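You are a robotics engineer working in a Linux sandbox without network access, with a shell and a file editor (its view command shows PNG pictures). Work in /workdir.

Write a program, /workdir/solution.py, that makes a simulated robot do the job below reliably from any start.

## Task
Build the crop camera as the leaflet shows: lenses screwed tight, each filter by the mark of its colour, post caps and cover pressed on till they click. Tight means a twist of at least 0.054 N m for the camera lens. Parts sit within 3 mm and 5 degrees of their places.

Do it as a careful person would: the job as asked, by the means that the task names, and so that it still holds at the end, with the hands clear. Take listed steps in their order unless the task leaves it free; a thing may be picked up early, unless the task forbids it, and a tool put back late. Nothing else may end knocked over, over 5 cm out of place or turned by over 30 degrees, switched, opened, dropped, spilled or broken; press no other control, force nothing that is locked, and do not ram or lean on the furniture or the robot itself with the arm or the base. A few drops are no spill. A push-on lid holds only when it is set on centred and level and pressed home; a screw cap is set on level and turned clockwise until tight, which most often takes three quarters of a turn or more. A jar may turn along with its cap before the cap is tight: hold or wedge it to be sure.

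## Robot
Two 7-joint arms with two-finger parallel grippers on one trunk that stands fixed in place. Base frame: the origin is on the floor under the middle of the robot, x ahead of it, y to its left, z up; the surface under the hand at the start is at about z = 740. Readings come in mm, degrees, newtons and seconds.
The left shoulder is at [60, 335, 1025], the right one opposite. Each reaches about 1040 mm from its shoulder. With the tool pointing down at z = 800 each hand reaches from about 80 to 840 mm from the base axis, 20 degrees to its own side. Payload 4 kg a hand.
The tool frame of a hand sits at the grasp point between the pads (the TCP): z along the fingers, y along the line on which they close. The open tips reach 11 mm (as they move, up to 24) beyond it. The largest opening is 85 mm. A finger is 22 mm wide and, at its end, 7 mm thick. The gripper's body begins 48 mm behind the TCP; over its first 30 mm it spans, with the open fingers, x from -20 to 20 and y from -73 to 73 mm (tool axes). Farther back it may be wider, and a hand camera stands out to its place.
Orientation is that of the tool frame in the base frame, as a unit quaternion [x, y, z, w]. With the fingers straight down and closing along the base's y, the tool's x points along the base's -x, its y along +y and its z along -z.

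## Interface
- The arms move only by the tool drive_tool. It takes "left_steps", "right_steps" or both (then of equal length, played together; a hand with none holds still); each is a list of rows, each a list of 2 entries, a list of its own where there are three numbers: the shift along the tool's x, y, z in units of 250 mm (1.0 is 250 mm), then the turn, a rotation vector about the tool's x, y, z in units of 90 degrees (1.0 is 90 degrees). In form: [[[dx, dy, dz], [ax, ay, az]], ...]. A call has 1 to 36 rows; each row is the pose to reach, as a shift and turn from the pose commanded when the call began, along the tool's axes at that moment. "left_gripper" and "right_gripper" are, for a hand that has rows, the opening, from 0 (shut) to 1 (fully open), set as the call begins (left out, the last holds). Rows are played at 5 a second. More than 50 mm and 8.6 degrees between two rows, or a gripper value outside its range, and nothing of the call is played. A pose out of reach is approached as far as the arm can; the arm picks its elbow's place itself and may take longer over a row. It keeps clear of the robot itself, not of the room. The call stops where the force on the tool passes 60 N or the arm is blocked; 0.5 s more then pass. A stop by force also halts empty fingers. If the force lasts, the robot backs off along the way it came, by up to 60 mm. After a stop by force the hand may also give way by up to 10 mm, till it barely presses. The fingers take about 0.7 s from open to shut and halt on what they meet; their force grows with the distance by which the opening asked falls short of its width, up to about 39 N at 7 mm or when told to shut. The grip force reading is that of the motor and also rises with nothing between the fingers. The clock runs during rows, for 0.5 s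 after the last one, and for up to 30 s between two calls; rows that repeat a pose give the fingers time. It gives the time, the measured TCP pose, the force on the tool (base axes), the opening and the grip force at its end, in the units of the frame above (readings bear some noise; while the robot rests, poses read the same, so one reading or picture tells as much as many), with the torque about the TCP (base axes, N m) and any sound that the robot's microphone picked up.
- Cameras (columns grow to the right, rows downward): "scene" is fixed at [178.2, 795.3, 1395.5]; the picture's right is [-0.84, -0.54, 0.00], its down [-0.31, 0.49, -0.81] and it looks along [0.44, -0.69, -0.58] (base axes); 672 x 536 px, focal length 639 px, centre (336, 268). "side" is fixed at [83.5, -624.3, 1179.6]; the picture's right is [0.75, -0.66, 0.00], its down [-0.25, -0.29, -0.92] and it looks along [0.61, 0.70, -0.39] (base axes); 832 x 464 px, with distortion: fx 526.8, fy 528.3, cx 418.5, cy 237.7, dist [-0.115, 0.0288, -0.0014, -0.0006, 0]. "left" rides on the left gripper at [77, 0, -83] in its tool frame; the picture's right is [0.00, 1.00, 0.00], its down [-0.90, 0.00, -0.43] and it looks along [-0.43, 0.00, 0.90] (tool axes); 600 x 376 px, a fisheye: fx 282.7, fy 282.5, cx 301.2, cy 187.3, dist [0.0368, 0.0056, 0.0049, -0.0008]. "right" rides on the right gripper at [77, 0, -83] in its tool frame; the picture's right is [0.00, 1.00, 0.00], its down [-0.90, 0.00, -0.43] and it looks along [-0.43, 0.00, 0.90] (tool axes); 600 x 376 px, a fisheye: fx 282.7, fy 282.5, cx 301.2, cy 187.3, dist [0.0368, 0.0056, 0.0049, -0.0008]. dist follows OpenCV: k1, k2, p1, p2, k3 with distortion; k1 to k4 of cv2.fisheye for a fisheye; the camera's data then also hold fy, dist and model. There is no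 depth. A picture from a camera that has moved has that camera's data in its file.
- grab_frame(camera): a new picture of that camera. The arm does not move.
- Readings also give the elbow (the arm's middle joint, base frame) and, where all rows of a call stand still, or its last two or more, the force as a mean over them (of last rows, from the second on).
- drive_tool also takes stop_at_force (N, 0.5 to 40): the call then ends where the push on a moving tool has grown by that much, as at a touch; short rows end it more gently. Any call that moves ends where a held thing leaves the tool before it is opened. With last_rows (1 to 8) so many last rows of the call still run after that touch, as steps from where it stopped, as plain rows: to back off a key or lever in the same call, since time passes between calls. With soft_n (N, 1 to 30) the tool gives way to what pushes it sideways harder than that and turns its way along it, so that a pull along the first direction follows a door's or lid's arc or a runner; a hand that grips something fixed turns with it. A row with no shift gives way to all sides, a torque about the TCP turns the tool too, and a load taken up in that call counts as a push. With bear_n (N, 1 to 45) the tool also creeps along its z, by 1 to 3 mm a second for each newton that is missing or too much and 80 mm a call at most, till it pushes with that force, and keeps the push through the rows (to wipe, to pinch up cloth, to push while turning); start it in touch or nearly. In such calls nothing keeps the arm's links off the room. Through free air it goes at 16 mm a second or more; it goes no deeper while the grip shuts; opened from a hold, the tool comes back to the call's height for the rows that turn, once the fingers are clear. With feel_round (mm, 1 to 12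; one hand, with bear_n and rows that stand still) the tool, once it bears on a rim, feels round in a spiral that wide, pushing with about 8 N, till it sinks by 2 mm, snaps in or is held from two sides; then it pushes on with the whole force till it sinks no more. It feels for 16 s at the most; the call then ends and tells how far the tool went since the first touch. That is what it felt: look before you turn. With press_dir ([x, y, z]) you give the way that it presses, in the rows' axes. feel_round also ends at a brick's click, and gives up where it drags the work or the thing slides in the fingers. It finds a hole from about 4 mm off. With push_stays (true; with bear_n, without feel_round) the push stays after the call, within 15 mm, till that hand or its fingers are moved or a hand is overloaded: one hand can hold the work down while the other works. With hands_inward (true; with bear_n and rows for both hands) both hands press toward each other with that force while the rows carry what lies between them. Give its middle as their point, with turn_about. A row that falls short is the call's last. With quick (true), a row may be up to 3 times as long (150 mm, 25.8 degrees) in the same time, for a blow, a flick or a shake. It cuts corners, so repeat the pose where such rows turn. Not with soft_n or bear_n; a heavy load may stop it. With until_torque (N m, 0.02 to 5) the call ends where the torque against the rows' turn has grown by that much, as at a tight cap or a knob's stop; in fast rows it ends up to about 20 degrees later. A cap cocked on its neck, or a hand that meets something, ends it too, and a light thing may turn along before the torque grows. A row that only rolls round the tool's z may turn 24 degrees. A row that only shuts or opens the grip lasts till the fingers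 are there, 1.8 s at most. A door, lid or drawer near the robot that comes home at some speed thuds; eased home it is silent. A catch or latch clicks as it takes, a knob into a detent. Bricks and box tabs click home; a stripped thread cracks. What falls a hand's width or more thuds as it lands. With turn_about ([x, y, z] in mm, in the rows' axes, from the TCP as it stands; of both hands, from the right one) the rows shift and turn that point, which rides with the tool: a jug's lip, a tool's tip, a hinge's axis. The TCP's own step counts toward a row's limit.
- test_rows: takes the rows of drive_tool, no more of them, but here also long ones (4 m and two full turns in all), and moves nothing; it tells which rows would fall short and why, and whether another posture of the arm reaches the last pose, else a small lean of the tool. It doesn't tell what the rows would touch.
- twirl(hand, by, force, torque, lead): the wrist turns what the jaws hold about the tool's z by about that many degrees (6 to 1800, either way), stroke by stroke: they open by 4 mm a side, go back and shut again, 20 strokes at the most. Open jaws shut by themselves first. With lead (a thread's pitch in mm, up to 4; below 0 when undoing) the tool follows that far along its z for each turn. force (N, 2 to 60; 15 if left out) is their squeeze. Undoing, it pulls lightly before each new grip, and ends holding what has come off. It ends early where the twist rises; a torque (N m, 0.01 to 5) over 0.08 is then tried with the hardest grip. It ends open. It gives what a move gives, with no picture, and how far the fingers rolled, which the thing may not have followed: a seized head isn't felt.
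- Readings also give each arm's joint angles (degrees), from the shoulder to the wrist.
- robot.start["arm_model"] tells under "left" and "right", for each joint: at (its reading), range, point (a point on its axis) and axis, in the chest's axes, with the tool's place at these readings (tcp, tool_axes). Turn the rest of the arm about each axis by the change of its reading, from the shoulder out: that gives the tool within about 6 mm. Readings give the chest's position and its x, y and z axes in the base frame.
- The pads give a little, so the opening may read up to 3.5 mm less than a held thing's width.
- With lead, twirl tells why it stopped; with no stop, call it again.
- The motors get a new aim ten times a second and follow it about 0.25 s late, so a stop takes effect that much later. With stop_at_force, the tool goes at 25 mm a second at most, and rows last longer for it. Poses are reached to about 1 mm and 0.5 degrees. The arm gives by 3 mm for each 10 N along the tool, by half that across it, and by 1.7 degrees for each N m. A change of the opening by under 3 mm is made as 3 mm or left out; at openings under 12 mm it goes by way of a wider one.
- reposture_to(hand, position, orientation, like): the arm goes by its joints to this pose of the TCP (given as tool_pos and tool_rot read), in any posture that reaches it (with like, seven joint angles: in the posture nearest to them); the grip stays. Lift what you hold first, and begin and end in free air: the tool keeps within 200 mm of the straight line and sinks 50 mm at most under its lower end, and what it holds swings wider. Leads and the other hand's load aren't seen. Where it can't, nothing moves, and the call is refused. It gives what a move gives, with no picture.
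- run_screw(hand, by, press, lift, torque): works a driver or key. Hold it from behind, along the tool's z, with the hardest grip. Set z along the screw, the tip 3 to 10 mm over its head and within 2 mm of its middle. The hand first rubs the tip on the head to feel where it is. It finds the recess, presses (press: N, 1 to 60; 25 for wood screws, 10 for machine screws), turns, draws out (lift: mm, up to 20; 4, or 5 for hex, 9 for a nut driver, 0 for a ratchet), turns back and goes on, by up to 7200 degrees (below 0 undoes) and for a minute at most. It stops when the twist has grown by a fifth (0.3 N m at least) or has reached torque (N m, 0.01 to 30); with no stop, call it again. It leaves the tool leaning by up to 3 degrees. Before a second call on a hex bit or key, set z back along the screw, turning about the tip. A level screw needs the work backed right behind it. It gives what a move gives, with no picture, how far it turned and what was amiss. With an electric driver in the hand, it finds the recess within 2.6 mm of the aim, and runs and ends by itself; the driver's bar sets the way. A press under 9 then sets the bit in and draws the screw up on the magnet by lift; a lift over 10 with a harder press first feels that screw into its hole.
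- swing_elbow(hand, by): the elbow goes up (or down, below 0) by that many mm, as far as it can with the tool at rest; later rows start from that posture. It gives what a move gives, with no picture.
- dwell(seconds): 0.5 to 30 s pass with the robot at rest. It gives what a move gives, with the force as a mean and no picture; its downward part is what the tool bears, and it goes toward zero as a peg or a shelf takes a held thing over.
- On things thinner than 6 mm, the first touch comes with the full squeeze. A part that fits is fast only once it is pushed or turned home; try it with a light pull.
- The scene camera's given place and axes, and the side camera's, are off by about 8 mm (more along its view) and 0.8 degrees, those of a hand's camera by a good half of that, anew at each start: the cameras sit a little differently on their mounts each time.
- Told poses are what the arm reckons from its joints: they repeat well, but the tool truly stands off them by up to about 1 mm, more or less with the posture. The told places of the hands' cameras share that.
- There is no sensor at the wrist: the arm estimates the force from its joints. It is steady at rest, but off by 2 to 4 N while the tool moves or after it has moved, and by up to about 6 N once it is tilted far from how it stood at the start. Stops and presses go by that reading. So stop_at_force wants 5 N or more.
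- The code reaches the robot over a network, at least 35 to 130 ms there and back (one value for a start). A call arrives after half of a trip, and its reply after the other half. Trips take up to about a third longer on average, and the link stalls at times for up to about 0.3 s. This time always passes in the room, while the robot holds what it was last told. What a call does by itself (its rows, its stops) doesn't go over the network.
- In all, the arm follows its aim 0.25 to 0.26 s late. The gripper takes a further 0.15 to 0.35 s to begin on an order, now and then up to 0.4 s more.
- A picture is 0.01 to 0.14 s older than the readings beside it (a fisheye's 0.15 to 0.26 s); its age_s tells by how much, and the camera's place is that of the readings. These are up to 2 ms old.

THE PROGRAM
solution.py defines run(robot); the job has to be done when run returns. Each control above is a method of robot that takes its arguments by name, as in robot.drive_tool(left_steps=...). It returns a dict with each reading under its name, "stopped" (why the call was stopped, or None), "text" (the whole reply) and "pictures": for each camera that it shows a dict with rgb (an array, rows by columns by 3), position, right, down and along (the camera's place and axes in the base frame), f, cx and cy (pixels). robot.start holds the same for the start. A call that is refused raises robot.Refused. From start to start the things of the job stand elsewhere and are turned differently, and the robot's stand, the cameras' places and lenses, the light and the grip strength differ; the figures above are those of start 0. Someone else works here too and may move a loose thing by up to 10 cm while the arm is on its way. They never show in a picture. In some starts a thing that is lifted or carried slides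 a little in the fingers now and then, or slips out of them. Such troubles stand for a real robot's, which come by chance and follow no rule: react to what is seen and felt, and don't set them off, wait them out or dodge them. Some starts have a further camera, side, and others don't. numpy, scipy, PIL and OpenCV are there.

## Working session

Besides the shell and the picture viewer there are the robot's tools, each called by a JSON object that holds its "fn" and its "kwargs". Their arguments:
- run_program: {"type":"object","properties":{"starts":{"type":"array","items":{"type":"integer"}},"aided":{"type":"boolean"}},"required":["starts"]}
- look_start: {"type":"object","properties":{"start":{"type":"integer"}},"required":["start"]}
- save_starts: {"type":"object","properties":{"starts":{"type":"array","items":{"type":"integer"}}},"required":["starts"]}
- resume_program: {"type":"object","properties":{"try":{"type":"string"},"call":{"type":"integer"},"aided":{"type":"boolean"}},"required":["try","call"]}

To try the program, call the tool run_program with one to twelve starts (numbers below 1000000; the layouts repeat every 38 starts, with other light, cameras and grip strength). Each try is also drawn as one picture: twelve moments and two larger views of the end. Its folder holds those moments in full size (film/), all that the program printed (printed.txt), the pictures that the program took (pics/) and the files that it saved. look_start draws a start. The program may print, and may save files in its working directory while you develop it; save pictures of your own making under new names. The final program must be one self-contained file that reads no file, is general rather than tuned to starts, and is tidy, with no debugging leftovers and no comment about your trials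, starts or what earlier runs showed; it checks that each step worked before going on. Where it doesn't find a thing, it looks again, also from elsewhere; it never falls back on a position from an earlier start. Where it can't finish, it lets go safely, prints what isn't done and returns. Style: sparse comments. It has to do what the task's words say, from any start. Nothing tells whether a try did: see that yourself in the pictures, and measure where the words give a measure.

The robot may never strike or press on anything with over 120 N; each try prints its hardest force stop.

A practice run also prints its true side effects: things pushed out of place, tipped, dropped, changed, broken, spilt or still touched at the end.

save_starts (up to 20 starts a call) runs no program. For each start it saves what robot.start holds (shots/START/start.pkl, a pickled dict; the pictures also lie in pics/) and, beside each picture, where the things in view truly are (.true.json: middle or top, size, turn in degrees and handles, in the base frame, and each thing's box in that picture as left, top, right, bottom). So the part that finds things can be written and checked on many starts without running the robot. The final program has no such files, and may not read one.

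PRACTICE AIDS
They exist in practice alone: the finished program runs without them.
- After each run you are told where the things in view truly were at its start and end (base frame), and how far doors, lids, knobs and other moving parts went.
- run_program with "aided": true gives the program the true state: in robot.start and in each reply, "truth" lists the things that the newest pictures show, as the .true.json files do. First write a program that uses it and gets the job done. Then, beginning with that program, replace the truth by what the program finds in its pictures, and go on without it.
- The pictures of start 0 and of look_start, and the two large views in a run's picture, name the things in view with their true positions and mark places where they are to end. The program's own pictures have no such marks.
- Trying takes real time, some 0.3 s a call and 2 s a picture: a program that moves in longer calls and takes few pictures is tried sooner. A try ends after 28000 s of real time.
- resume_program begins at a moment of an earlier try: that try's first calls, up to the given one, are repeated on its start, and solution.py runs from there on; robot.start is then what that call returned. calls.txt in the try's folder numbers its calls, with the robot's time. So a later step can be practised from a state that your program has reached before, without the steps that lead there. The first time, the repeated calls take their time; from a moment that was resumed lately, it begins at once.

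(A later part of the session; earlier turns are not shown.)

```bash
cd /workdir && export OMP_NUM_THREADS=1 OPENBLAS_NUM_THREADS=1; (nohup python3 tools/bstock.py > v/stock_new.txt 2>&1; echo done >> v/stock_new.txt) > /dev/null 2>&1 &
cd /workdir && cat src/a_geom.py src/b_vision.py
```

```text
"""Builds the crop camera: board, lens mount, post caps, lenses, filters, cover.

Lengths are in mm and angles in degrees; a pose is a 4 x 4 matrix in the base frame.
"""
from collections import namedtuple
from functools import lru_cache
from itertools import permutations, product

import cv2
import numpy as np
from scipy.optimize import least_squares
from scipy.spatial import ConvexHull
from scipy.spatial.transform import Rotation

TABLE = 740.0
X, Y, Z = np.eye(3)


class Trouble(Exception):
    """A step did not work out."""


# ---------------------------------------------------------------- poses

def shift(*offset):
    pose = np.eye(4)
    pose[:3, 3] = np.hstack(offset)
    return pose


def turn(vector):
    pose = np.eye(4)
    pose[:3, :3] = cv2.Rodrigues(np.radians(np.asarray(vector, float)))[0]
    return pose


def turn_of(pose):
    return Rotation.from_matrix(pose[:3, :3]).as_rotvec(degrees=True)


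def spot(pose):
    return pose[..., :3, 3]


def at(position, pose):
    pose = pose.copy()
    pose[..., :3, 3] = position
    return pose


def inverse(pose):
    return np.linalg.inv(pose)


def apply(pose, points):
    return points @ np.swapaxes(pose[..., :3, :3], -1, -2) + (
        spot(pose) if pose.ndim == 2 else spot(pose)[:, None])


def norm(vectors):
    return np.linalg.norm(vectors, axis=-1)


def unit(vectors):
    return vectors / (norm(vectors)[..., None] + 1e-12)


def heading(vectors):
    return np.degrees(np.arctan2(vectors[..., 1], vectors[..., 0]))


def angle(a, b):
    return np.degrees(np.arccos(np.clip((unit(a) * unit(b)).sum(-1), -1, 1)))


def wrap(degrees):
    return (degrees + 180) % 360 - 180


def swing(a, b):
    """The shortest turn that takes direction a to direction b."""
    return turn(unit(np.cross(a, b)) * angle(a, b))


def down(yaw, pitch=0.0, roll=0.0):
    """Tool pointing down; a positive pitch raises the side of the camera."""
    return turn(Z * yaw) @ turn(X * roll) @ turn(Y * (pitch + 180))


# ---------------------------------------------------------------- shapes

BLUE, DARK, GREY, WHITE, WOOD, GREEN, RED, PURPLE, YELLOW, ORANGE, OTHER = (1 << i for i in range(11))
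UNSEEN, ANY = 0, (1 << 11) - 1
# The tint of an outline against something of its own colour: any edge will do there.
MURKY = (1 << 12) - 1

Prism = namedtuple("Prism", "x y half_x half_y bottom top corner tint")


def box(length, width, bottom, top, tint, x=0.0, y=0.0, corner=1.0):
    return Prism(x, y, length / 2, width / 2, bottom, top, corner, tint)


def rod(diameter, bottom, top, tint, x=0.0, y=0.0):
    return box(diameter, diameter, bottom, top, tint, x, y, diameter / 2)


def support(prism, normals):
    core = np.array([prism.half_x, prism.half_y]) - prism.corner
    return np.array(prism[:2]) + np.sign(normals) * core + normals * prism.corner


@lru_cache(None)
def rim(prism, step):
    """Points round a prism and their outward normals."""
    if prism.corner == prism.half_x:
        count = 4 * max(3, round(prism.corner * 3 / step))
        angles = (np.arange(count) + 0.5) * 2 * np.pi / count
        normals = np.c_[np.cos(angles), np.sin(angles)]
        return support(prism, normals), normals
    half = np.array([prism.half_x, prism.half_y])
    points, normals = [], []
    for normal in np.array([[1.0, 0], [0, 1], [-1, 0], [0, -1]]):
        along = np.abs(normal[::-1]) * (half - prism.corner - step / 8)
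        count = max(3, round(2 * norm(along) / step))
        points.append(prism[:2] + normal * half + np.linspace(-1, 1, count)[:, None] * along)
        normals.append(np.tile(normal, (count, 1)))
    return np.vstack(points), np.vstack(normals)


def lifted(points, height):
    return np.c_[points, np.broadcast_to(height, len(points))]


class Shape:
    """Upright prisms in a part's own frame. Marks are flat patches, facing down if below the middle."""

    def __init__(self, name, solids, marks=(), step=5.0, creases=False, tint=None):
        self.name, self.solids, self.marks = name, solids, marks
        self.step, self.creases = step, creases
        self.table = np.array(solids, float)
        self.tint = tint or solids[0].tint
        self.length, self.width = 2 * self.table[:, 2:4].max(0)
        self.round = solids[0].corner == solids[0].half_x
        self.bottom, self.top = self.table[:, 4].min(), self.table[:, 5].max()
        self.hull = np.vstack([lifted(rim(s, 6.0)[0], z) for s in solids for z in (s.bottom, s.top)])
        self.radius = norm(self.hull).max()
        self.cloud = np.vstack([self.surface(s) for s in solids])

    @staticmethod
    def surface(prism, step=1.5):
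        span = lambda a, b: np.linspace(a, b, int((b - a) / step) + 2)
        grid = np.dstack(np.meshgrid(span(-prism.half_x, prism.half_x), span(-prism.half_y, prism.half_y)))
        beyond = np.abs(grid) - [prism.half_x, prism.half_y] + prism.corner
        face = grid[norm(np.maximum(beyond, 0)) <= prism.corner] + prism[:2]
        wall = [lifted(rim(prism, step)[0], z) for z in span(prism.bottom, prism.top)]
        return np.vstack([lifted(face, prism.bottom), lifted(face, prism.top)] + wall)

    def edges(self, eye):
        """Outline as seen from eye, as rows of point, tangent, outward direction and tint."""
        rows = [np.zeros((0, 10))]

        def add(points, height, normals, rise, tint):
            tangents = lifted(normals[:, ::-1] * [-1, 1], 0)
            rows.append(np.c_[lifted(points, height), tangents, lifted(normals, rise), np.full(len(points), tint)])

        for solid in (s for s in self.solids if s.tint):
            points, normals = rim(solid, self.step)
            facing = ((eye[:2] - points) * normals).sum(1) > 0
            for height, rise in ((solid.top, 1), (solid.bottom, -1)):
                seen = (eye[2] - height) * rise > 0
                outline = facing != seen
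                add(points[outline], height, normals[outline], rise, solid.tint)
                crease = facing & self.creases & ((eye[2] - height) * rise > 0.15 * norm(eye[:2] - points))
                add(points[crease], height, normals[crease], 0, ANY)
            heights = np.arange(solid.bottom + 1.5, solid.top - 1, self.step * 0.6)
            for side in (1, -1) if facing.any() else ():
                point = np.array(solid[:2])
                for _ in range(3):
                    normal = unit(point - eye[:2])[::-1] * [-side, side]
                    point = support(solid, normal)
                rows.append(np.array([[*point, z, *Z, *normal, 0, solid.tint] for z in heights]).reshape(-1, 10))
        for mark in self.marks:
            if (eye[2] - mark.top) * np.copysign(1, mark.top) > 0.22 * norm(eye[:2] - mark[:2]):
                add(rim(mark, self.step)[0], mark.top, rim(mark, self.step)[1], 0, mark.tint)
        return np.vstack(rows)

    def depths(self, points):
        """How deep each point lies in each solid."""
        centres, halves, (bottom, top, corner) = self.table[:, :2], self.table[:, 2:4], self.table[:, 4:7].T
        beyond = abs(points[:, None, :2] - centres) - halves + corner[:, None]
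        sideways = corner - norm(np.maximum(beyond, 0)) - np.minimum(beyond.max(2), 0)
        return np.minimum(sideways, np.minimum(points[:, 2:] - bottom, top - points[:, 2:]))

    def entries(self, eye, points):
        """How far beyond each point its line of sight enters each solid (inf: it misses)."""
        x, y, half_x, half_y, bottom, top, corner, _ = self.table.T
        rays = unit(points - eye)[:, None] + 1e-9
        ends = (np.array([[x - half_x, y - half_y, bottom], [x + half_x, y + half_y, top]]).transpose(0, 2, 1)
                - eye)[:, None] / rays
        near, far = ends.min(0).max(2), ends.max(0).min(2)
        offset, flat = eye[:2] - np.c_[x, y], rays[..., :2]
        a, b = (flat ** 2).sum(2), (flat * offset).sum(2)
        root = np.sqrt(np.maximum(b * b - a * ((offset ** 2).sum(1) - corner ** 2), 0))
        near = np.where(corner == half_x, np.maximum(near, (-b - root) / a), near)
        far = np.where(corner == half_x, np.minimum(far, (-b + root) / a), far)
        return np.where((near < far) & (far > 0), near - norm(points - eye)[:, None], np.inf)


PORTS = (-57, -19, 19, 57)
POSTS = (-86, 86)
BANDS = {"green": GREEN, "red": RED, "purple": PURPLE, "yellow": YELLOW}
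BRASS = WOOD | YELLOW | ORANGE
RUDDY = WOOD | RED | ORANGE
BLACK = DARK | GREY
PALE = WHITE | GREY

JIG = Shape(
    "jig",
    [box(269.3, 109.4, -9, 0, WOOD)]
    + [box(38, 11, 0, 6, UNSEEN, x, y) for x in (-68, 68) for y in (-33, 33)]
    + [box(11, 48, 0, 6, UNSEEN, x) for x in (-109.5, 109.5)],
    [rod(5.7, 0, 1.5, PALE | BLUE | DARK, x, y) for x in (-124, 124) for y in (-44, 44)], 7.0)
BACK = Shape(
    "camera back",
    [box(206, 54, 0, 8, PALE | BLUE | DARK, corner=2), box(200, 48, 8, 11, UNSEEN)]
    + [rod(10, 11, 16, BRASS, x) for x in POSTS] + [rod(5, 16, 37, UNSEEN, x) for x in POSTS]
    + [rod(8, 11, 16, BRASS, x, y) for x in (-38, 38) for y in (-18, 18)] + [rod(3, 16, 20, UNSEEN, 38, -18)],
    step=6.0)
BOARD = Shape(
    "board",
    [box(188, 44, -0.8, 0.8, GREEN)] + [box(18, 7, 0.8, 10.2, PALE, 0, y, 0.2) for y in (-18.5, 18.5)]
    + [box(14, 6, 0.8, 2.5, UNSEEN, x, 18) for x in PORTS],
    [rod(6, 0, 0.8, ANY, x) for x in POSTS] + [box(8, 8, 0, 1.6, PALE, x, corner=0.2) for x in PORTS])
MOUNT = Shape(
    "lens mount", [box(188, 26, -5, 5, BLACK, corner=2)],
    [rod(12.5, 0, 5, ANY, x) for x in PORTS] + [rod(6, 0, 5, ANY, x) for x in POSTS], creases=True)
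COVER = Shape(
    "cover", [box(206, 54, -21.5, 21.5, PALE, corner=0.2)], [rod(20, 0, 21.5, ANY, x) for x in PORTS], 6.0, True)
CAP = Shape("post cap", [rod(14.8, -7, 7, RUDDY)], [rod(5.5, 0, -7, ANY)], 3.0, True, ORANGE)
LENS = Shape(
    "lens", [rod(17.7, -5.5, 11.5, BLACK), rod(11, -11.5, -5.5, BLACK | WHITE)], [rod(12, 0, 11.5, ANY)], 3.0, True)
FILTERS = {tint: Shape(name + " filter", [rod(25, -6, 6, tint)], [rod(14, 0, 6, ANY)], 4.0, True)
           for name, tint in BANDS.items()}
RACK_HOLES = (-67.5, -22.5, 22.5, 67.5)
RACK = Shape("rack", [box(190, 36, -10, 0, PALE, corner=3)], [rod(12.5, 0, 0, ANY, x) for x in RACK_HOLES], 7.0)
TRAY = Shape("tray", [box(155, 146, -4, 0, WOOD)] + [box(10, 146, 0, 8, WOOD, x) for x in (-72.5, 72.5)], (), 8.0, True)
LEAFLET = Shape("leaflet", [box(420, 297, -3, 0, PALE, y=148.5)], step=12.0)
LEAN = 61

# Height of each part's middle over the jig's plate, as set down and once it is home.
SEATS = {BOARD: (16.8, 16.8), MOUNT: (23, 23), CAP: (36, 35), LENS: (36.5, 33.5), COVER: (31.5, 29.5),
         **dict.fromkeys(FILTERS.values(), (42, 42))}
# How far above its seat a part first meets what it goes onto.
LEAD = {BOARD: 21, MOUNT: 19, CAP: 8, LENS: 3, COVER: 42, **dict.fromkeys(FILTERS.values(), 9)}


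class Thing:
    def __init__(self, shape, pose, quality=0.0):
        self.shape, self.pose, self.quality = shape, pose, quality
        self.handled = False

    def moved(self, motion):
        return Thing(self.shape, motion @ self.pose, self.quality)

    @property
    def position(self):
        return spot(self.pose)

    @property
    def hull(self):
        return apply(self.pose, self.shape.hull)

    def near(self, other, gap):
        return norm(self.position - other.position) < self.shape.radius + other.shape.radius + gap

    def overlap(self, others):
        """How deep this would reach into any of the others."""
        cloud = apply(self.pose, self.shape.cloud[::7])
        return max((other.shape.depths(apply(inverse(other.pose), cloud)).max()
                    for other in others if other is not self and self.near(other, 0)), default=0)


def resting(shape, xy, attitude, floor=TABLE):
    return Thing(shape, at((*xy, floor - apply(at(0, attitude), shape.hull)[:, 2].min()), attitude))


def fingertip(opening):
    """How far the fingertips reach beyond the TCP."""
    return np.sqrt(57.5 ** 2 - (opening / 2 - 5.5) ** 2) - 33.3


def finger_blocks(opening):
    """Corners of the convex blocks that make up the fingers, in the tool frame."""
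    gap, tip = opening / 2, fingertip(opening)
    profiles = (
        (11, ((gap, tip), (gap + 7, tip), (gap + 7, tip - 39), (gap, tip - 39))),
        (8, ((gap + 7, tip - 7), (gap + 12, tip - 8), (gap + 17, tip - 42), (gap + 2, tip - 42))),
        (19.5, ((gap + 1, tip - 47), (gap + 8, tip - 43), (gap + 14, tip - 47), (20, -88), (4, -88))),
        (13.5, ((gap + 5, tip - 43), (gap + 25, tip - 45), (gap + 32, tip - 49),
                (64 + gap * 0.25, -75 - gap * 0.4), (50, -105), (10, -100))),
        (38, ((0, -72), (30, -72), (38, -90), (0, -90))))
    return [np.array([(x, side * y, z) for x in (-half, half) for y, z in profile])
            for half, profile in profiles for side in (-1, 1)]


# ---------------------------------------------------------------- pictures

CAMERA = shift(77, 0, -83) @ turn(Z * 90) @ turn(X * -25.5)


def project(lens, points):
    """Fisheye projection of points given in the camera frame."""
    radius = np.hypot(points[..., 0], points[..., 1]) + 1e-9
    theta = np.minimum(np.arctan2(radius, points[..., 2]), 1.6)
    scale = theta * np.polyval([*lens["dist"][::-1], 1], theta ** 2) / radius
    return points[..., :2] * scale[..., None] * (lens["f"], lens["fy"]) + (lens["cx"], lens["cy"])


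def silhouette(lens, points, mask):
    """Paints a convex body into the mask."""
    points = np.maximum(points, (-np.inf, -np.inf, 1))
    corners = points[cv2.convexHull(np.float32(points[:, :2] / points[:, 2:]), returnPoints=False)[:, 0]]
    outline = np.linspace(corners, np.roll(corners, -1, 0), 8, endpoint=False, axis=1).reshape(-1, 3)
    return cv2.fillPoly(mask, [np.round(project(lens, outline) * 4).astype(np.int32)], 1, shift=2)


def blind_area(lens, opening, offset):
    """The pixels that show the fingers or lie outside the image circle."""
    rows, columns = lens["rgb"].shape[:2]
    mask = cv2.circle(np.ones((rows, columns), np.uint8), (columns // 2, rows // 2), 312, 0, -1)
    for block in finger_blocks(opening):
        silhouette(lens, apply(inverse(CAMERA @ offset), block), mask)
    return mask


def chroma(rgb):
    level = rgb.mean(2)
    a = (rgb[..., 0] - rgb[..., 1]) / (level + 10)
    b = (rgb[..., 2] - (rgb[..., 0] + rgb[..., 1]) / 2) / (level + 10)
    return level, np.hypot(a, b), np.degrees(np.arctan2(b, a))


def classify(rgb):
    level, strength, hue = chroma(rgb)
    within = lambda low, high, least: ((hue - low) % 360 < high - low) & (strength > least) & (level > 28)
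    rules = (
        (within(150, 225, 0.25), GREEN), (within(35, 92, 0.33) | within(50, 78, 0.26), PURPLE),
        (within(-35, 0, 0.4) | within(-29, -10, 0.3), RED), (within(-58, -35, 0.56), ORANGE),
        (within(-100, -58, 0.56) | within(-95, -70, 0.3), YELLOW), (within(-100, -30, 0.17), WOOD),
        (level < 48, DARK), (within(92, 150, 0.3) & (level > 58), BLUE), (within(92, 150, 0.2) & (level > 95), BLUE),
        (level > 122, WHITE), (strength < 0.5, GREY))
    return np.select(*zip(*rules), OTHER).astype(np.uint16)


def sample(image, pixels, smooth=False):
    grid = pixels.reshape(len(pixels), -1, 2).astype(np.float32)
    values = cv2.remap(image, grid, None, cv2.INTER_LINEAR if smooth else cv2.INTER_NEAREST)
    return values.reshape(pixels.shape[:-1] + image.shape[2:])


class View:
    """A hand camera's picture, balanced so that the table always has the same colour."""

    def __init__(self, picture, tool, opening, offset):
        self.picture, self.opening = picture, opening
        axes = Rotation.from_matrix(np.array([picture["right"], picture["down"], picture["along"]]).T)
        self.tool = at(spot(tool), turn(axes.as_rotvec(degrees=True)) @ inverse(CAMERA))
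        self.told = self.tool @ CAMERA
        self.pose = self.told @ offset
        blind = cv2.dilate(blind_area(picture, opening, offset), np.ones((3, 3))) > 0
        rgb = cv2.GaussianBlur(picture["rgb"].astype(np.float32), (0, 0), 0.7)
        level, strength, hue = chroma(rgb)
        table = (hue > 100) & (hue < 150) & (strength > 0.15) & (level > 55) & ~blind
        if table.sum() > 2000:
            rgb *= np.float32([90, 120, 150]) / np.median(rgb[table], 0)
        self.rgb = rgb
        self.labels = np.where(blind, UNSEEN, classify(rgb)).astype(np.uint16)

    def pixels(self, points):
        return project(self.picture, apply(inverse(self.pose), points))

    def share_seen(self, thing):
        return (sample(self.labels, self.pixels(thing.hull)) != UNSEEN).mean()

    def labels_without(self, things):
        mask = cv2.dilate(np.uint8(self.labels == UNSEEN), np.ones((5, 5)))
        for thing in things:
            silhouette(self.picture, apply(inverse(self.pose), thing.hull), mask)
        return np.where(cv2.dilate(mask, np.ones((5, 5))), UNSEEN, self.labels).astype(np.uint16)

    def outline(self, things, others):
        """The edges of things that should show in this picture."""
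        eye, parts = spot(self.pose), []
        for thing in things:
            rows = thing.shape.edges(apply(inverse(thing.pose), eye))
            rows[:, :9] = (rows[:, :9].reshape(-1, 3) @ thing.pose[:3, :3].T).reshape(-1, 9)
            parts.append(rows + np.r_[thing.position, np.zeros(7)])
        rows = np.vstack(parts)
        tints = rows[:, 9].astype(np.uint16)
        probes = rows[:, :3] + 0.3 * rows[:, 6:9]
        keep = sample(self.labels, self.pixels(probes)) != UNSEEN
        nearest, behind = np.full(len(rows), np.inf), np.zeros(len(rows), np.uint16)
        for thing in (*things, *others):
            local, own = inverse(thing.pose), np.uint16(thing.shape.table[:, 7])
            depth = thing.shape.entries(apply(local, eye), apply(local, probes))
            if thing in things:
                keep &= ~((tints[:, None] == own) & np.isfinite(depth)).any(1)
            behind = np.where(depth.min(1) < nearest, own[depth.argmin(1)], behind)
            nearest = np.minimum(nearest, depth.min(1))
        keep &= nearest > -1.2
        tints[(tints & behind > 0) & (tints != ANY)] = MURKY
        return rows[keep, :3], rows[keep, 3:6], rows[keep, 6:9], tints[keep]

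    def find_edges(self, points, tangents, outward, tints, reach, nudge=0):
        """Looks across each expected edge for the real one: normals, offsets (px), found."""
        pixels = self.pixels(points)
        along = unit(self.pixels(points + 0.1 * tangents) - pixels)
        normals = along[:, ::-1] * [-1, 1]
        normals *= np.sign(((self.pixels(points + 0.1 * outward) - pixels) * normals).sum(1))[:, None]
        steps = np.arange(-round(2 * reach) - 5, round(2 * reach) + 6) / 2
        line = (pixels + nudge)[:, None] + steps[:, None] * normals[:, None]
        profile = sum(sample(self.rgb, line + k * along[:, None], True) for k in (-1, 0, 1)) / 3
        contrast = norm(profile[:, 4:-2] - profile[:, 2:-4])
        labels = sample(self.labels, line)
        fitting = (tints >= ANY)[:, None] & (labels[:, :-6] != UNSEEN)
        for wanted in (tints, tints & (DARK | RED | ORANGE)):
            member = (labels & wanted[:, None]) > 0
            fitting |= (member[:, :-6] | member[:, 1:-5]) & ~(member[:, 6:] & member[:, 5:-1])
        fitting &= labels[:, 6:] != UNSEEN
        steps = steps[3:-3]
        peak = (contrast >= np.roll(contrast, 1, 1)) & (contrast >= np.roll(contrast, -1, 1))
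        merit = contrast * peak * np.where(fitting, 1, 0.25) * (1 - 0.6 * (steps / steps[-1]) ** 2)
        row, best = np.arange(len(points)), merit[:, 1:-1].argmax(1) + 1
        a, b, c = (contrast[row, best + k] for k in (-1, 0, 1))
        offsets = steps[best] + 0.25 * np.clip((a - c) / np.minimum(a - 2 * b + c, -1e-6), -1, 1)
        trust = np.where(fitting[row, best], 1, 0.3) * peak[row, best] * np.clip((b - 3) / 8, 0, 1)
        return normals, offsets, trust


Fit = namedtuple("Fit", "motion quality count information")


def fit(things, views, slack, others=(), reach=5.0, axes=np.eye(3)):
    """Moves things together onto the edges in the pictures.

    slack is the doubt about their pose: three shifts and three turns along axes. Further unknowns are how far
    outlines seem to swell in the light at hand, and how many pixels each picture is out of line with the first.
    """
    others = [other for other in others if other not in things and other.near(things[0], 40)]
    pivot = shift(things[0].position)
    prior = np.diag(1 / np.square([*slack, 0.3, 0.01, 0.01] + [0.6, 0.6] * (len(views) - 1)))
    state, motion = np.zeros(len(prior)), np.eye(4)
    for span in reach * np.array([1, 0.7, 0.45, 0.25, 0.1, 0.1]):
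        moved = [thing.moved(motion) for thing in things]
        rows = [np.zeros((0, len(state) + 4))]
        for view, nudge, which in zip(views, state[7:].reshape(-1, 2), np.eye(len(views))):
            points, tangents, outward, tints = view.outline(moved, others)
            if len(points):
                width = max(1.5, span * view.picture["f"] / np.median(norm(points - spot(view.pose))))
                normals, offsets, trust = view.find_edges(points, tangents, outward, tints, width, nudge)
                slope = np.stack([((view.pixels(points + 0.1 * e) - view.pixels(points - 0.1 * e)) * normals).sum(1)
                                  for e in (X, Y, Z)], 1) / 0.2
                lever = np.radians(np.cross(points - moved[0].position, slope))
                swell = tints != ANY
                lengths = norm(np.cross(tangents, unit(points - spot(view.pose))))
                rows.append(np.c_[slope @ axes, lever @ axes, swell, np.kron(which, normals),
                                  offsets - swell * state[6], trust * lengths, lengths, np.full(len(points), width)])
        rows = np.vstack(rows)
        jacobian, (offsets, trust, lengths, width) = rows[:, :-4], rows[:, -4:].T
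        step = np.zeros(len(state))
        for scale in (1, 0.6, 0.4, 0.4):
            weight = 2 * trust / (1 + ((offsets - jacobian @ step) / (scale * width)) ** 2) ** 2
            information = jacobian.T @ (jacobian * weight[:, None])
            step = np.linalg.solve(information + prior, jacobian.T @ (weight * offsets) - prior @ state)
        state += step
        motion = shift(axes @ state[:3]) @ pivot @ turn(axes @ state[3:6]) @ inverse(pivot)
    undue_swell = state[6] - np.clip(state[6], -0.5, 0.5)
    agreement = trust * np.exp(-0.5 * ((offsets - jacobian @ step + undue_swell * jacobian[:, 6]) / 0.7) ** 2)
    return Fit(motion, agreement.sum() / (lengths.sum() + 5), len(rows), information[:7, :7])


def refine(thing, views, slack, others=(), reach=5.0, axes=np.eye(3)):
    result = fit([thing], views, slack, others, reach, axes)
    return Thing(thing.shape, result.motion @ thing.pose, result.quality)
```

```bash
cd /workdir && cat src/c_find.py
```

```text
# ---------------------------------------------------------------- finding things

Peak = namedtuple("Peak", "place yaw score")
Sighting = namedtuple("Sighting", "camera pose weights")


class Chart:
    """A level grid on which pictures are laid out as seen from above."""

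    def __init__(self, low, high, cell):
        self.cell = cell
        self.grid = np.dstack(np.meshgrid(*(np.arange(a, b, cell) for a, b in zip(low, high)), indexing="ij"))

    def layers(self, views, hidden, tint, height):
        """For each view: +1 where it shows the tint, -1 where another, 0 where it cannot tell."""
        points = np.dstack([self.grid, np.full(self.grid.shape[:2], height)])
        for view in views:
            labels = sample(view.labels_without(hidden), view.pixels(points))
            steepness = (view.pose[2, 3] - height) / norm(points - spot(view.pose))
            seen = (labels != UNSEEN) & (steepness > 0.42)
            yield np.float32(np.where(labels & tint, 1, -1) * seen), steepness ** 4 * seen

    def blend(self, views, hidden, tint, height):
        signs, weights = np.array(list(self.layers(views, hidden, tint, height))).swapaxes(0, 1)
        return np.float32((signs * weights).sum(0) / (weights.sum(0) + 1e-3))

    def stencil(self, patches, yaw):
        """A filter made of rectangles or discs (length, width, offset, weight), each lying on the last."""
        reach = int(max(np.hypot(p[0] / 2, p[1] / 2 + abs(p[2])) for p in patches) / self.cell) + 1
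        steps = np.arange(-reach, reach + 1) * self.cell
        u, v = np.moveaxis(np.dstack(np.meshgrid(steps, steps, indexing="ij")) @ turn(Z * yaw)[:2, :2], 2, 0)
        zones = np.zeros(u.shape, int)
        for zone, (length, width, offset, _) in enumerate(patches, 1):
            inside = (abs(u) < length / 2) & (abs(v - offset) < width / 2) if width else np.hypot(u, v) < length / 2
            zones[inside] = zone
        return np.float32(sum(p[3] * (zones == k) / (zones == k).sum() for k, p in enumerate(patches, 1)))

    def peaks(self, layers, patches, yaws, allowed, least, spacing, most):
        """The best matches of a stencil."""
        best, best_yaw = np.full(self.grid.shape[:2], -9.0), np.zeros(self.grid.shape[:2])
        for layer, yaw in product(layers, yaws):
            score = cv2.filter2D(layer, -1, self.stencil(patches, yaw), borderType=cv2.BORDER_CONSTANT)
            best_yaw[score > best] = yaw
            best = np.maximum(best, score)
        best[~allowed(self.grid).reshape(best.shape)] = -9
        found = []
        while best.max() > least and len(found) < most:
            cell = np.unravel_index(best.argmax(), best.shape)
            found.append(Peak(self.grid[cell], best_yaw[cell], best[cell]))
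            best[norm(self.grid - self.grid[cell]) < spacing] = -9
        return found


BENCH_AREA = ((150, -750), (1120, 750))


def nearest_views(views, thing, count):
    """The views that show a thing most fully and from nearest by."""
    def merit(view):
        return view.share_seen(thing) ** 2 / norm(thing.position - spot(view.pose))
    return [view for view in sorted(views, key=merit, reverse=True)[:count] if merit(view) > 0] or views[:1]


def surest(things):
    return sorted(things, key=lambda thing: -thing.quality)


def best_of(guesses, views, *arguments):
    return surest(refine(guess, views, *arguments) for guess in guesses)[0]


def distinct(thing, others):
    """Whether a find is more than a second sighting of one of the others."""
    return all(norm(thing.position - other.position) > 13 for other in others if other.shape is thing.shape)


def slide_home(thing, views, others):
    """A long thing's edges and holes also match when it is shifted lengthwise: finds the shift that matches best."""
    guesses = [Thing(thing.shape, thing.pose @ shift(x, 0, 0)) for x in range(-48, 49, 8)]
    best = best_of(guesses, views, (4, 2, 1, 0.5, 0.5, 1), others, 4, thing.pose[:3, :3])
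    return best if best.quality > thing.quality + 0.04 else thing


def table_top(views):
    """A test for whether places lie on the table."""
    chart = Chart(*BENCH_AREA, 8)
    blue = cv2.morphologyEx(np.uint8(chart.blend(views, (), BLUE, TABLE) > 0.5), cv2.MORPH_OPEN, np.ones((5, 5)))
    corners = cv2.convexHull(np.float32(chart.grid[blue > 0]))[:, 0]
    inward = unit(np.roll(corners, -1, 0) - corners)[:, ::-1] * [-1, 1]
    return lambda places: (places @ inward.T - (corners * inward).sum(1)).min(-1) > 25


def find_leaflet(views):
    chart = Chart(*BENCH_AREA, 6)
    patches = ((480, 150, 35, -0.6), (420, 110, 55, 1))
    ahead = lambda places: (places[..., 0] > 450) & (places[..., 0] < 980) & (abs(places[..., 1]) < 550)
    peaks = chart.peaks([chart.blend(views, (), ANY & ~BLUE & ~WOOD, TABLE + 3)], patches, range(-135, -44, 3),
                        ahead, 0.75, 60, 1)
    for place, yaw, _ in peaks:
        guess = Thing(LEAFLET, shift(place, TABLE + 2) @ turn(Z * yaw) @ turn(X * LEAN))
        return refine(guess, views, (12, 12, 0.5, 1, 1, 3), reach=10)


def frame_stencil(shape):
    return [(shape.length + 24, shape.width + 24, 0, -0.5), (shape.length, shape.width, 0, 1)]


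def find_long(shape, views, others, allowed, area):
    """The best match, if any, for one of the big things."""
    chart = Chart(*area, 3)
    hidden = [t for t in others if t.shape not in (JIG, TRAY) and (t.shape.tint & shape.tint or t.shape is LEAFLET)]
    if shape is TRAY:
        hidden += [t for t in others if t.shape in (JIG, BOARD, MOUNT)]
    layer = chart.blend(views, hidden, shape.tint, TABLE + (40 if shape is COVER else 7))
    found, least = [], 0.25 if shape is BOARD else 0.55
    for place, yaw, _ in chart.peaks([layer], frame_stencil(shape), range(0, 180, 5), allowed, least, 70, 16):
        if len(found) > 2 and surest(found)[0].quality > 0.5:
            break
        guess = resting(shape, place, turn(Z * yaw))
        chosen = nearest_views(views, guess, 3)
        if shape in (BOARD, MOUNT):
            thing = settle_long(guess.moved(shift(Z * 5)), chosen, others)
        else:
            guesses = [guess] + [Thing(shape, guess.pose @ turn(Z * 90))] * (shape is TRAY)
            thing = best_of(guesses, chosen, (8, 8, 0.3, 0.1, 0.1, 4), others, 9)
        thing = slide_home(thing, chosen, others)
        if sum(len(view.outline([thing], others)[0]) for view in chosen) > 50:
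            found.append(thing)
    return surest(thing for thing in found if thing.quality > 0.3)[:1]


def settle_long(guess, views, others):
    """Fits a board or mount that may lie propped on something, and finds the board's marked side."""
    level = at(guess.position, turn(Z * heading(guess.pose[:, 0])))
    guesses = [guess.pose] + [level @ turn(X * roll) for roll in (-28, 0, 28)]
    best = best_of([Thing(guess.shape, pose) for pose in guesses], views, (8, 8, 6, 15, 5, 4), others, 8, level[:3, :3])
    best = flat_or_propped(best, views, others)
    if best.shape is BOARD:
        turned = Thing(BOARD, best.pose @ turn(Z * 180), best.quality)
        best = max(best, turned, key=lambda board: read_marks(board, views)[1:].sum())
    return best


def flat_or_propped(found, views, others):
    """A long part is taken to lie flat, unless it fits clearly better as it was found."""
    under = floors(found.hull[:, :2], others)
    flat = resting(found.shape, found.position[:2], turn(Z * heading(found.pose[:, 0])), np.median(under))
    flat = refine(flat, views, (4, 4, 0.3, 0.2, 0.1, 2), others, 4, flat.pose[:3, :3])
    if flat.quality > found.quality - 0.1 * (np.ptp(under) < 2):
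        return flat
    return found.moved(shift(Z * max(TABLE - found.hull[:, 2].min(), 0)))


def read_marks(board, views):
    """How much of each band colour (rows) shows at each of the board's marks (columns)."""
    patch = np.array([[(port + x, y, 1) for x in range(-6, 7, 2) for y in (-19, -18, -17)] for port in PORTS])
    labels = np.hstack([sample(view.labels, view.pixels(apply(board.pose, patch))) for view in views])
    tints = [tint | WOOD * (tint == YELLOW) for tint in BANDS.values()]
    return np.array([((labels & tint) > 0).mean(1) for tint in tints])


def floors(places, things):
    """The height of whatever lies at each of the places."""
    tops = np.full(len(places), TABLE)
    for thing in (t for t in things if t.shape in (JIG, TRAY, RACK, BOARD, BACK, MOUNT)):
        local = inverse(thing.pose)
        depths = thing.shape.entries(apply(local, np.r_[places[0], 5000]), apply(local, lifted(places, TABLE)))
        tops = np.maximum(tops, TABLE - depths.min(1))
    return tops


def coverage(thing, views):
    """The share of a part that shows its colour."""
    points = apply(thing.pose, 0.8 * thing.shape.hull)
    labels = np.hstack([sample(view.labels, view.pixels(points)) for view in views])
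    return ((labels & thing.shape.tint) > 0).sum() / max((labels != UNSEEN).sum(), len(points) / 2)


def facing(thing, view):
    """From 1, where a picture shows a small part's top square on, to -1 for its underside."""
    return unit(spot(view.pose) - thing.position) @ thing.pose[:3, 2] * view.share_seen(thing)


def colour_at(thing, view, points):
    """The brightness and the blueness at some points of a part."""
    rgb = sample(view.rgb, view.pixels(apply(thing.pose, points)), True)
    return np.median(rgb.mean(1)), np.percentile((rgb[:, 2] - rgb[:, 0]) / (rgb.mean(1) + 10), 55)


def end_signs(thing, view):
    """Signs of whether a small part is the other way round: how well each shows, and its verdict from 0 to 1."""
    shape, side = thing.shape, facing(thing, view)
    circle = rim(rod(2, 0, 0, ANY), 0.5)[0]
    (inner, blueness), (outer, _) = (colour_at(thing, view, lifted(circle * radius, np.copysign(shape.top, side)))
                                     for radius in {LENS: (3.5, 7.5), CAP: (1, 5)}.get(shape, (8.2, 11)))
    # Caps and filters are hollow underneath; a lens has blue glass on top and a grey thread below.
    if shape is not LENS:
        return [(abs(side) * 4 - 1, np.sign(side) * (0.72 - inner / (outer + 1)) / 0.15)]
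    signs = [(side * 4 - 1, (0.16 - blueness) / 0.08)]
    eye = apply(inverse(thing.pose), spot(view.pose))
    thread = np.vstack([lifted(5.5 * circle[angle(circle, eye[:2]) < 45], z) for z in range(-10, -6)])
    thread = thread[LENS.entries(eye, thread)[:, 0] > 0]
    if stance(thing.pose) and len(thread) > 4 and view.share_seen(thing) > 0.9:
        level, blueness = colour_at(thing, view, thread)
        signs.append((1, max((abs(blueness) - 0.2) / 0.1, (40 - level) / 6, (level - 135) / 15)))
    return signs


def likeness(thing, views):
    """A factor for how well a small part's colour and ends show where they should."""
    weights, verdicts = np.clip([sign for view in views for sign in end_signs(thing, view)], 0, 1).T
    return min(1, coverage(thing, views) / 0.7) ** 2 * (1 - 0.6 * weights @ verdicts / max(weights.sum(), 1))


def turned_over(thing):
    middle = sum(thing.shape.solids[0][4:6]) / 2
    return Thing(thing.shape, thing.pose @ shift(Z * middle) @ turn(X * 180) @ shift(Z * -middle))


def refine_small(thing, views, others, reach=4):
    """Fits a small part, keeping it as level as it is."""
    lean = abs(wrap(4 * angle(thing.pose[:3, 2], Z))) / 4
    give = 0.3 if lean < 2 else 5
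    found = refine(thing, views, (5, 5, give / 5 + 0.2, give, give, 20), others, reach)
    found.quality *= likeness(found, views)
    if found.shape is not LENS or stance(found.pose):
        depth = found.overlap([other for other in others if not other.shape.round])
        found.quality *= np.clip((9.5 - depth) / 8, 0.6, 1)
    return found


def rack_places(things):
    return [Thing(LENS, rack.pose @ shift(x, 0, 4.5)) for rack in things if rack.shape is RACK for x in RACK_HOLES]


def settle_small(shape, place, views, others):
    """Fits a small round part that may stand, lie, or lean on something."""
    around = rim(rod(2 * shape.radius, 0, 0, ANY), 4.0)[0]
    floor, *steps = floors(np.vstack([place, place + around]), others)
    lying = [turn(Z * yaw) @ turn(Y * 90) for yaw in range(0, 360, 30)]
    stances = [(attitude, 0.05 * (shape is not LENS)) for attitude in lying]
    stances += [(np.eye(4), 0.05 * (shape is LENS)), (turn(X * 180), 0.05)]
    if max(steps) > floor + 3:
        uphill = unit(np.r_[around[steps > floor + 3].mean(0), 0])
        stances += [(turn(np.cross(uphill, Z) * 16) @ attitude, doubt + 0.05) for attitude, doubt in stances
                    if not 0.01 < abs(attitude[:3, 2] @ uphill) < 0.6]
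    guesses = [(resting(shape, place, attitude, floor), doubt) for attitude, doubt in stances]
    guesses += [(lens, -0.1) for lens in rack_places(others) if shape is LENS and norm(lens.position[:2] - place) < 8]
    fits = [(refine_small(guess, views, others, 5), doubt) for guess, doubt in guesses]
    finalists = sorted(fits, key=lambda pair: pair[1] - pair[0].quality)[:3]
    finalists += [(turned_over(thing), doubt) for thing, doubt in finalists if stance(thing.pose) == 1]
    return max(((refine_small(thing, views, others), doubt) for thing, doubt in finalists),
               key=lambda pair: pair[0].quality - pair[1])[0]


def find_small(shape, views, others, allowed, count, area):
    """Up to count parts of one of the small kinds, the surest first."""
    found = []
    for guess in rack_places(others) if shape is LENS else ():
        chosen = nearest_views(views, guess, 2)
        if coverage(guess, chosen) > 0.55 and distinct(guess, others):
            found.append(refine_small(guess, chosen, others, 2))
    chart = Chart(*area, 2)
    hidden = [t for t in others + found if t.shape not in (JIG, TRAY) and (t.shape is not RACK or shape is LENS)]
    layers = [np.maximum(layer, 0) for layer, _ in chart.layers(views, hidden, shape.tint, TABLE + 9)]
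    patches = ((shape.width + 22, 0, 0, -0.6), (shape.width + 12, 0, 0, 0), (shape.width, 0, 0, 1))
    for place, _, _ in chart.peaks(layers, patches, [0], allowed, 0.3, 22, count + 4):
        chosen = nearest_views(views, resting(shape, place, np.eye(4)), 2)
        thing = settle_small(shape, middle_of(shape, place, chosen, hidden), chosen, others)
        if distinct(thing, found + others):
            found.append(thing)
    return surest(thing for thing in found if thing.quality > 0.25)[:count]


def middle_of(shape, place, views, hidden):
    """The middle of the patch of a small part's colour about a place."""
    chart = Chart(place - 24, place + 24, 1)
    weight = np.maximum(chart.blend(views, hidden, shape.tint, TABLE + 9), 0) + 1e-6
    for _ in range(3):
        near = weight * (norm(chart.grid - place) < shape.radius + 2)
        place = np.average(chart.grid.reshape(-1, 2), 0, near.ravel())
    return place


def find_perched(shape, views, others, frame):
    """The part of that kind, if any, that has come to rest on top of the work, at whatever slant."""
    if shape.round:
        starts = [frame @ shift(x, y, 0) for x in range(-105, 106, 7) for y in range(-28, 29, 7)]
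        attitudes = [np.eye(4), turn(X * 180)] + [turn(Z * yaw) @ turn(Y * 90) for yaw in range(0, 360, 45)]
    else:
        chart = Chart(spot(frame)[:2] - 240, spot(frame)[:2] + 240, 3)
        layer = chart.blend(views, [t for t in others if t.shape is LEAFLET], shape.tint, frame[2, 3] + 40 + shape.top)
        close = lambda places: (abs(apply(inverse(frame), lifted(places.reshape(-1, 2), 0))[:, :2]) < (150, 75)).all(1)
        peaks = chart.peaks([layer], frame_stencil(shape), range(0, 180, 5), close, 0.4, 14, 4)
        starts = [shift(place, 0) @ turn(Z * yaw) for place, yaw, _ in peaks]
        attitudes = [turn(Y * pitch) @ turn(X * roll) for pitch in (-10, 0, 10) for roll in range(-40, 41, 20)]
    poses = np.array([start @ attitude for start in starts for attitude in attitudes]).reshape(-1, 4, 4)
    poses[:, 2, 3] -= Terrain(others).headroom(poses, shape.cloud[::5] * (0.85, 0.85, 1), 0)
    seats = [frame @ shift(x, 0, SEATS[shape][0]) for x in (POSTS if shape is CAP else PORTS if shape.round else [0])]
    sunken = shift(Z * -20) @ poses if shape is COVER else ()
    guesses = [guess for guess in (Thing(shape, pose) for pose in (*poses, *seats, *sunken))
               if coverage(guess, views) > 0.5 and (not shape.round or likeness(guess, views) > 0.6)]
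    slack = (4, 4, 3, 10, 10, 15) if shape.round else (8, 8, 8, 12, 6, 4)
    fits = surest(refine(guess, views, slack, others, 5) for guess in guesses)
    found = [remeasure(thing, views, others) for thing in [thing for thing in fits if distinct(thing, others)][:6]]
    least = 0.5 if shape is LENS else 0.42
    return surest(thing for thing in found if thing.quality > least and distinct(thing, others))[:1]


def remeasure(thing, views, others):
    """A thing's pose from new pictures, starting from where it was."""
    shape = thing.shape
    if shape.round:
        kept = refine_small(thing, views, others)
        if kept.quality > 0.65 and kept.pose[2, 2] > 0.99:
            return kept
        fresh = settle_small(shape, kept.position[:2], views, others)
        return fresh if fresh.quality > kept.quality + 0.03 else kept
    if shape in LEAD:
        found = refine(thing, views, (4, 4, 3, 6, 2, 2), others, 5, thing.pose[:3, :3])
        return flat_or_propped(slide_home(found, views, others), views, others)
    return refine(thing, views, (4, 4, 0.5, 0.2, 0.2, 2), others, 5, thing.pose[:3, :3])


def evidence(thing, view, others):
    """How well a picture bears out that a thing is where it is thought to be."""
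    quality = fit([thing], [view], np.ones(6), others, 2.5).quality
    return quality * min(1, coverage(thing, [view]) / 0.6) ** 2 if thing.shape.round else quality


def find_load(guess, view, others):
    """Where a held part is; it may have slid down or swung between the pads."""
    axes, pads = view.tool[:3, :3], view.tool @ shift(Z * 18)
    if guess.shape.round:
        best = refine(guess, [view], (0.7, 0.3, 0.5, 0.2, 0.3, 0.2), others, 3, axes)
        lower = [guess.moved(shift(Z * -drop)) for drop in (0, 4, 8)]
        slid = best_of(lower, [view], (0.3, 0.3, 3, 0.2, 0.2, 0.2), others, 3)
        plain = guess.position[2] - slid.position[2] > 2.5 and slid.quality > max(best.quality, 0.3)
        return slid if plain else best
    askew = misfit(guess.shape, inverse(view.tool) @ guess.pose) > 4
    slack = np.array([2, 0.3, 1, 2 if askew else 0.3, 4, 1])
    best = refine(guess, [view], slack, others, 3, axes)
    if best.quality < 0.45:
        slides = [shift(axes @ (X * x)) for x in (-6, 6)] + [shift(Z * -6)]
        for motion in slides + [pads @ turn(Y * swung) @ inverse(pads) for swung in (6, -6, 14, -14, 28, -28)]:
            other = refine(guess.moved(motion), [view], 2 * slack, others, 4, axes)
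            best = other if other.quality > max(best.quality + 0.1, 0.45) else best
    return best


def on_jig(pose):
    """The pose, made level and brought to the height of the jig's plate."""
    return shift(spot(pose)[:2], TABLE - JIG.bottom) @ turn(Z * heading(pose[:, 0]))


def sight_jig(view, jig):
    """The jig's pose in the frame of a camera, or None if the picture does not show it well."""
    fits = []
    for offset in sorted(product(range(-18, 19, 9), repeat=2), key=np.linalg.norm):
        start = shift(*offset, 0) @ jig.pose
        fits.append((fit([Thing(JIG, start), Thing(BACK, start)], [view], (6, 6, 6, 0.5, 0.5, 1), reach=8), start))
        if fits[-1][0].quality > 0.68 or fits[-1][0].count < 100:
            break
    result, start = max(fits, key=lambda pair: pair[0].quality)
    spread = np.linalg.inv(result.information + np.diag([1e-3] * 6 + [10]))[:6, :6] + np.diag([0.5] * 3 + [0.01] * 3)
    if result.quality > 0.55 and result.count > 100:
        return Sighting(view.told, inverse(view.pose) @ result.motion @ start, inverse(np.linalg.cholesky(spread)))


def find_jig(views, allowed):
    """Roughly where the jig is, from cameras that are not yet calibrated."""
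    chart = Chart(*BENCH_AREA, 3)
    layer, patches = chart.blend(views, (), WOOD, TABLE + 7), frame_stencil(JIG) + [(196, 50, 0, -0.3)]
    for place, yaw, _ in chart.peaks([layer], patches, range(0, 180, 5), allowed, 0.45, 40, 4):
        guess = resting(JIG, place, turn(Z * (yaw + 180 * (turn(Z * yaw)[:2, 1] @ place < 0))))
        for sighting in filter(None, (sight_jig(view, guess) for view in nearest_views(views, guess, 3))):
            return Thing(JIG, on_jig(sighting.camera @ sighting.pose))
    raise Trouble("the jig is not found")


def camera_offset(views, jig):
    """How a camera really sits on its mount, and where the jig is, from several views of the jig."""
    sightings = [sighting for sighting in (sight_jig(view, jig) for view in views) if sighting]
    if len(sightings) < 3:
        raise Trouble("the jig is not seen well enough")

    def unpack(x):
        return shift(x[:3]) @ turn(x[3:6]), on_jig(at(jig.position + (*x[6:8], 0), turn(Z * x[8]) @ jig.pose))

    def misfit(x):
        offset, pose = unpack(x)
        seen = [(told @ offset @ sighting, scale) for told, sighting, scale in sightings]
        errors = [scale @ np.r_[spot(one) - spot(pose), turn_of(one @ inverse(pose))] for one, scale in seen]
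        return np.r_[np.ravel(errors), x[:3] / 5, x[3:6] / 0.5]

    offset, pose = unpack(least_squares(misfit, np.zeros(9), loss="soft_l1").x)
    return offset, Thing(JIG, pose)
```

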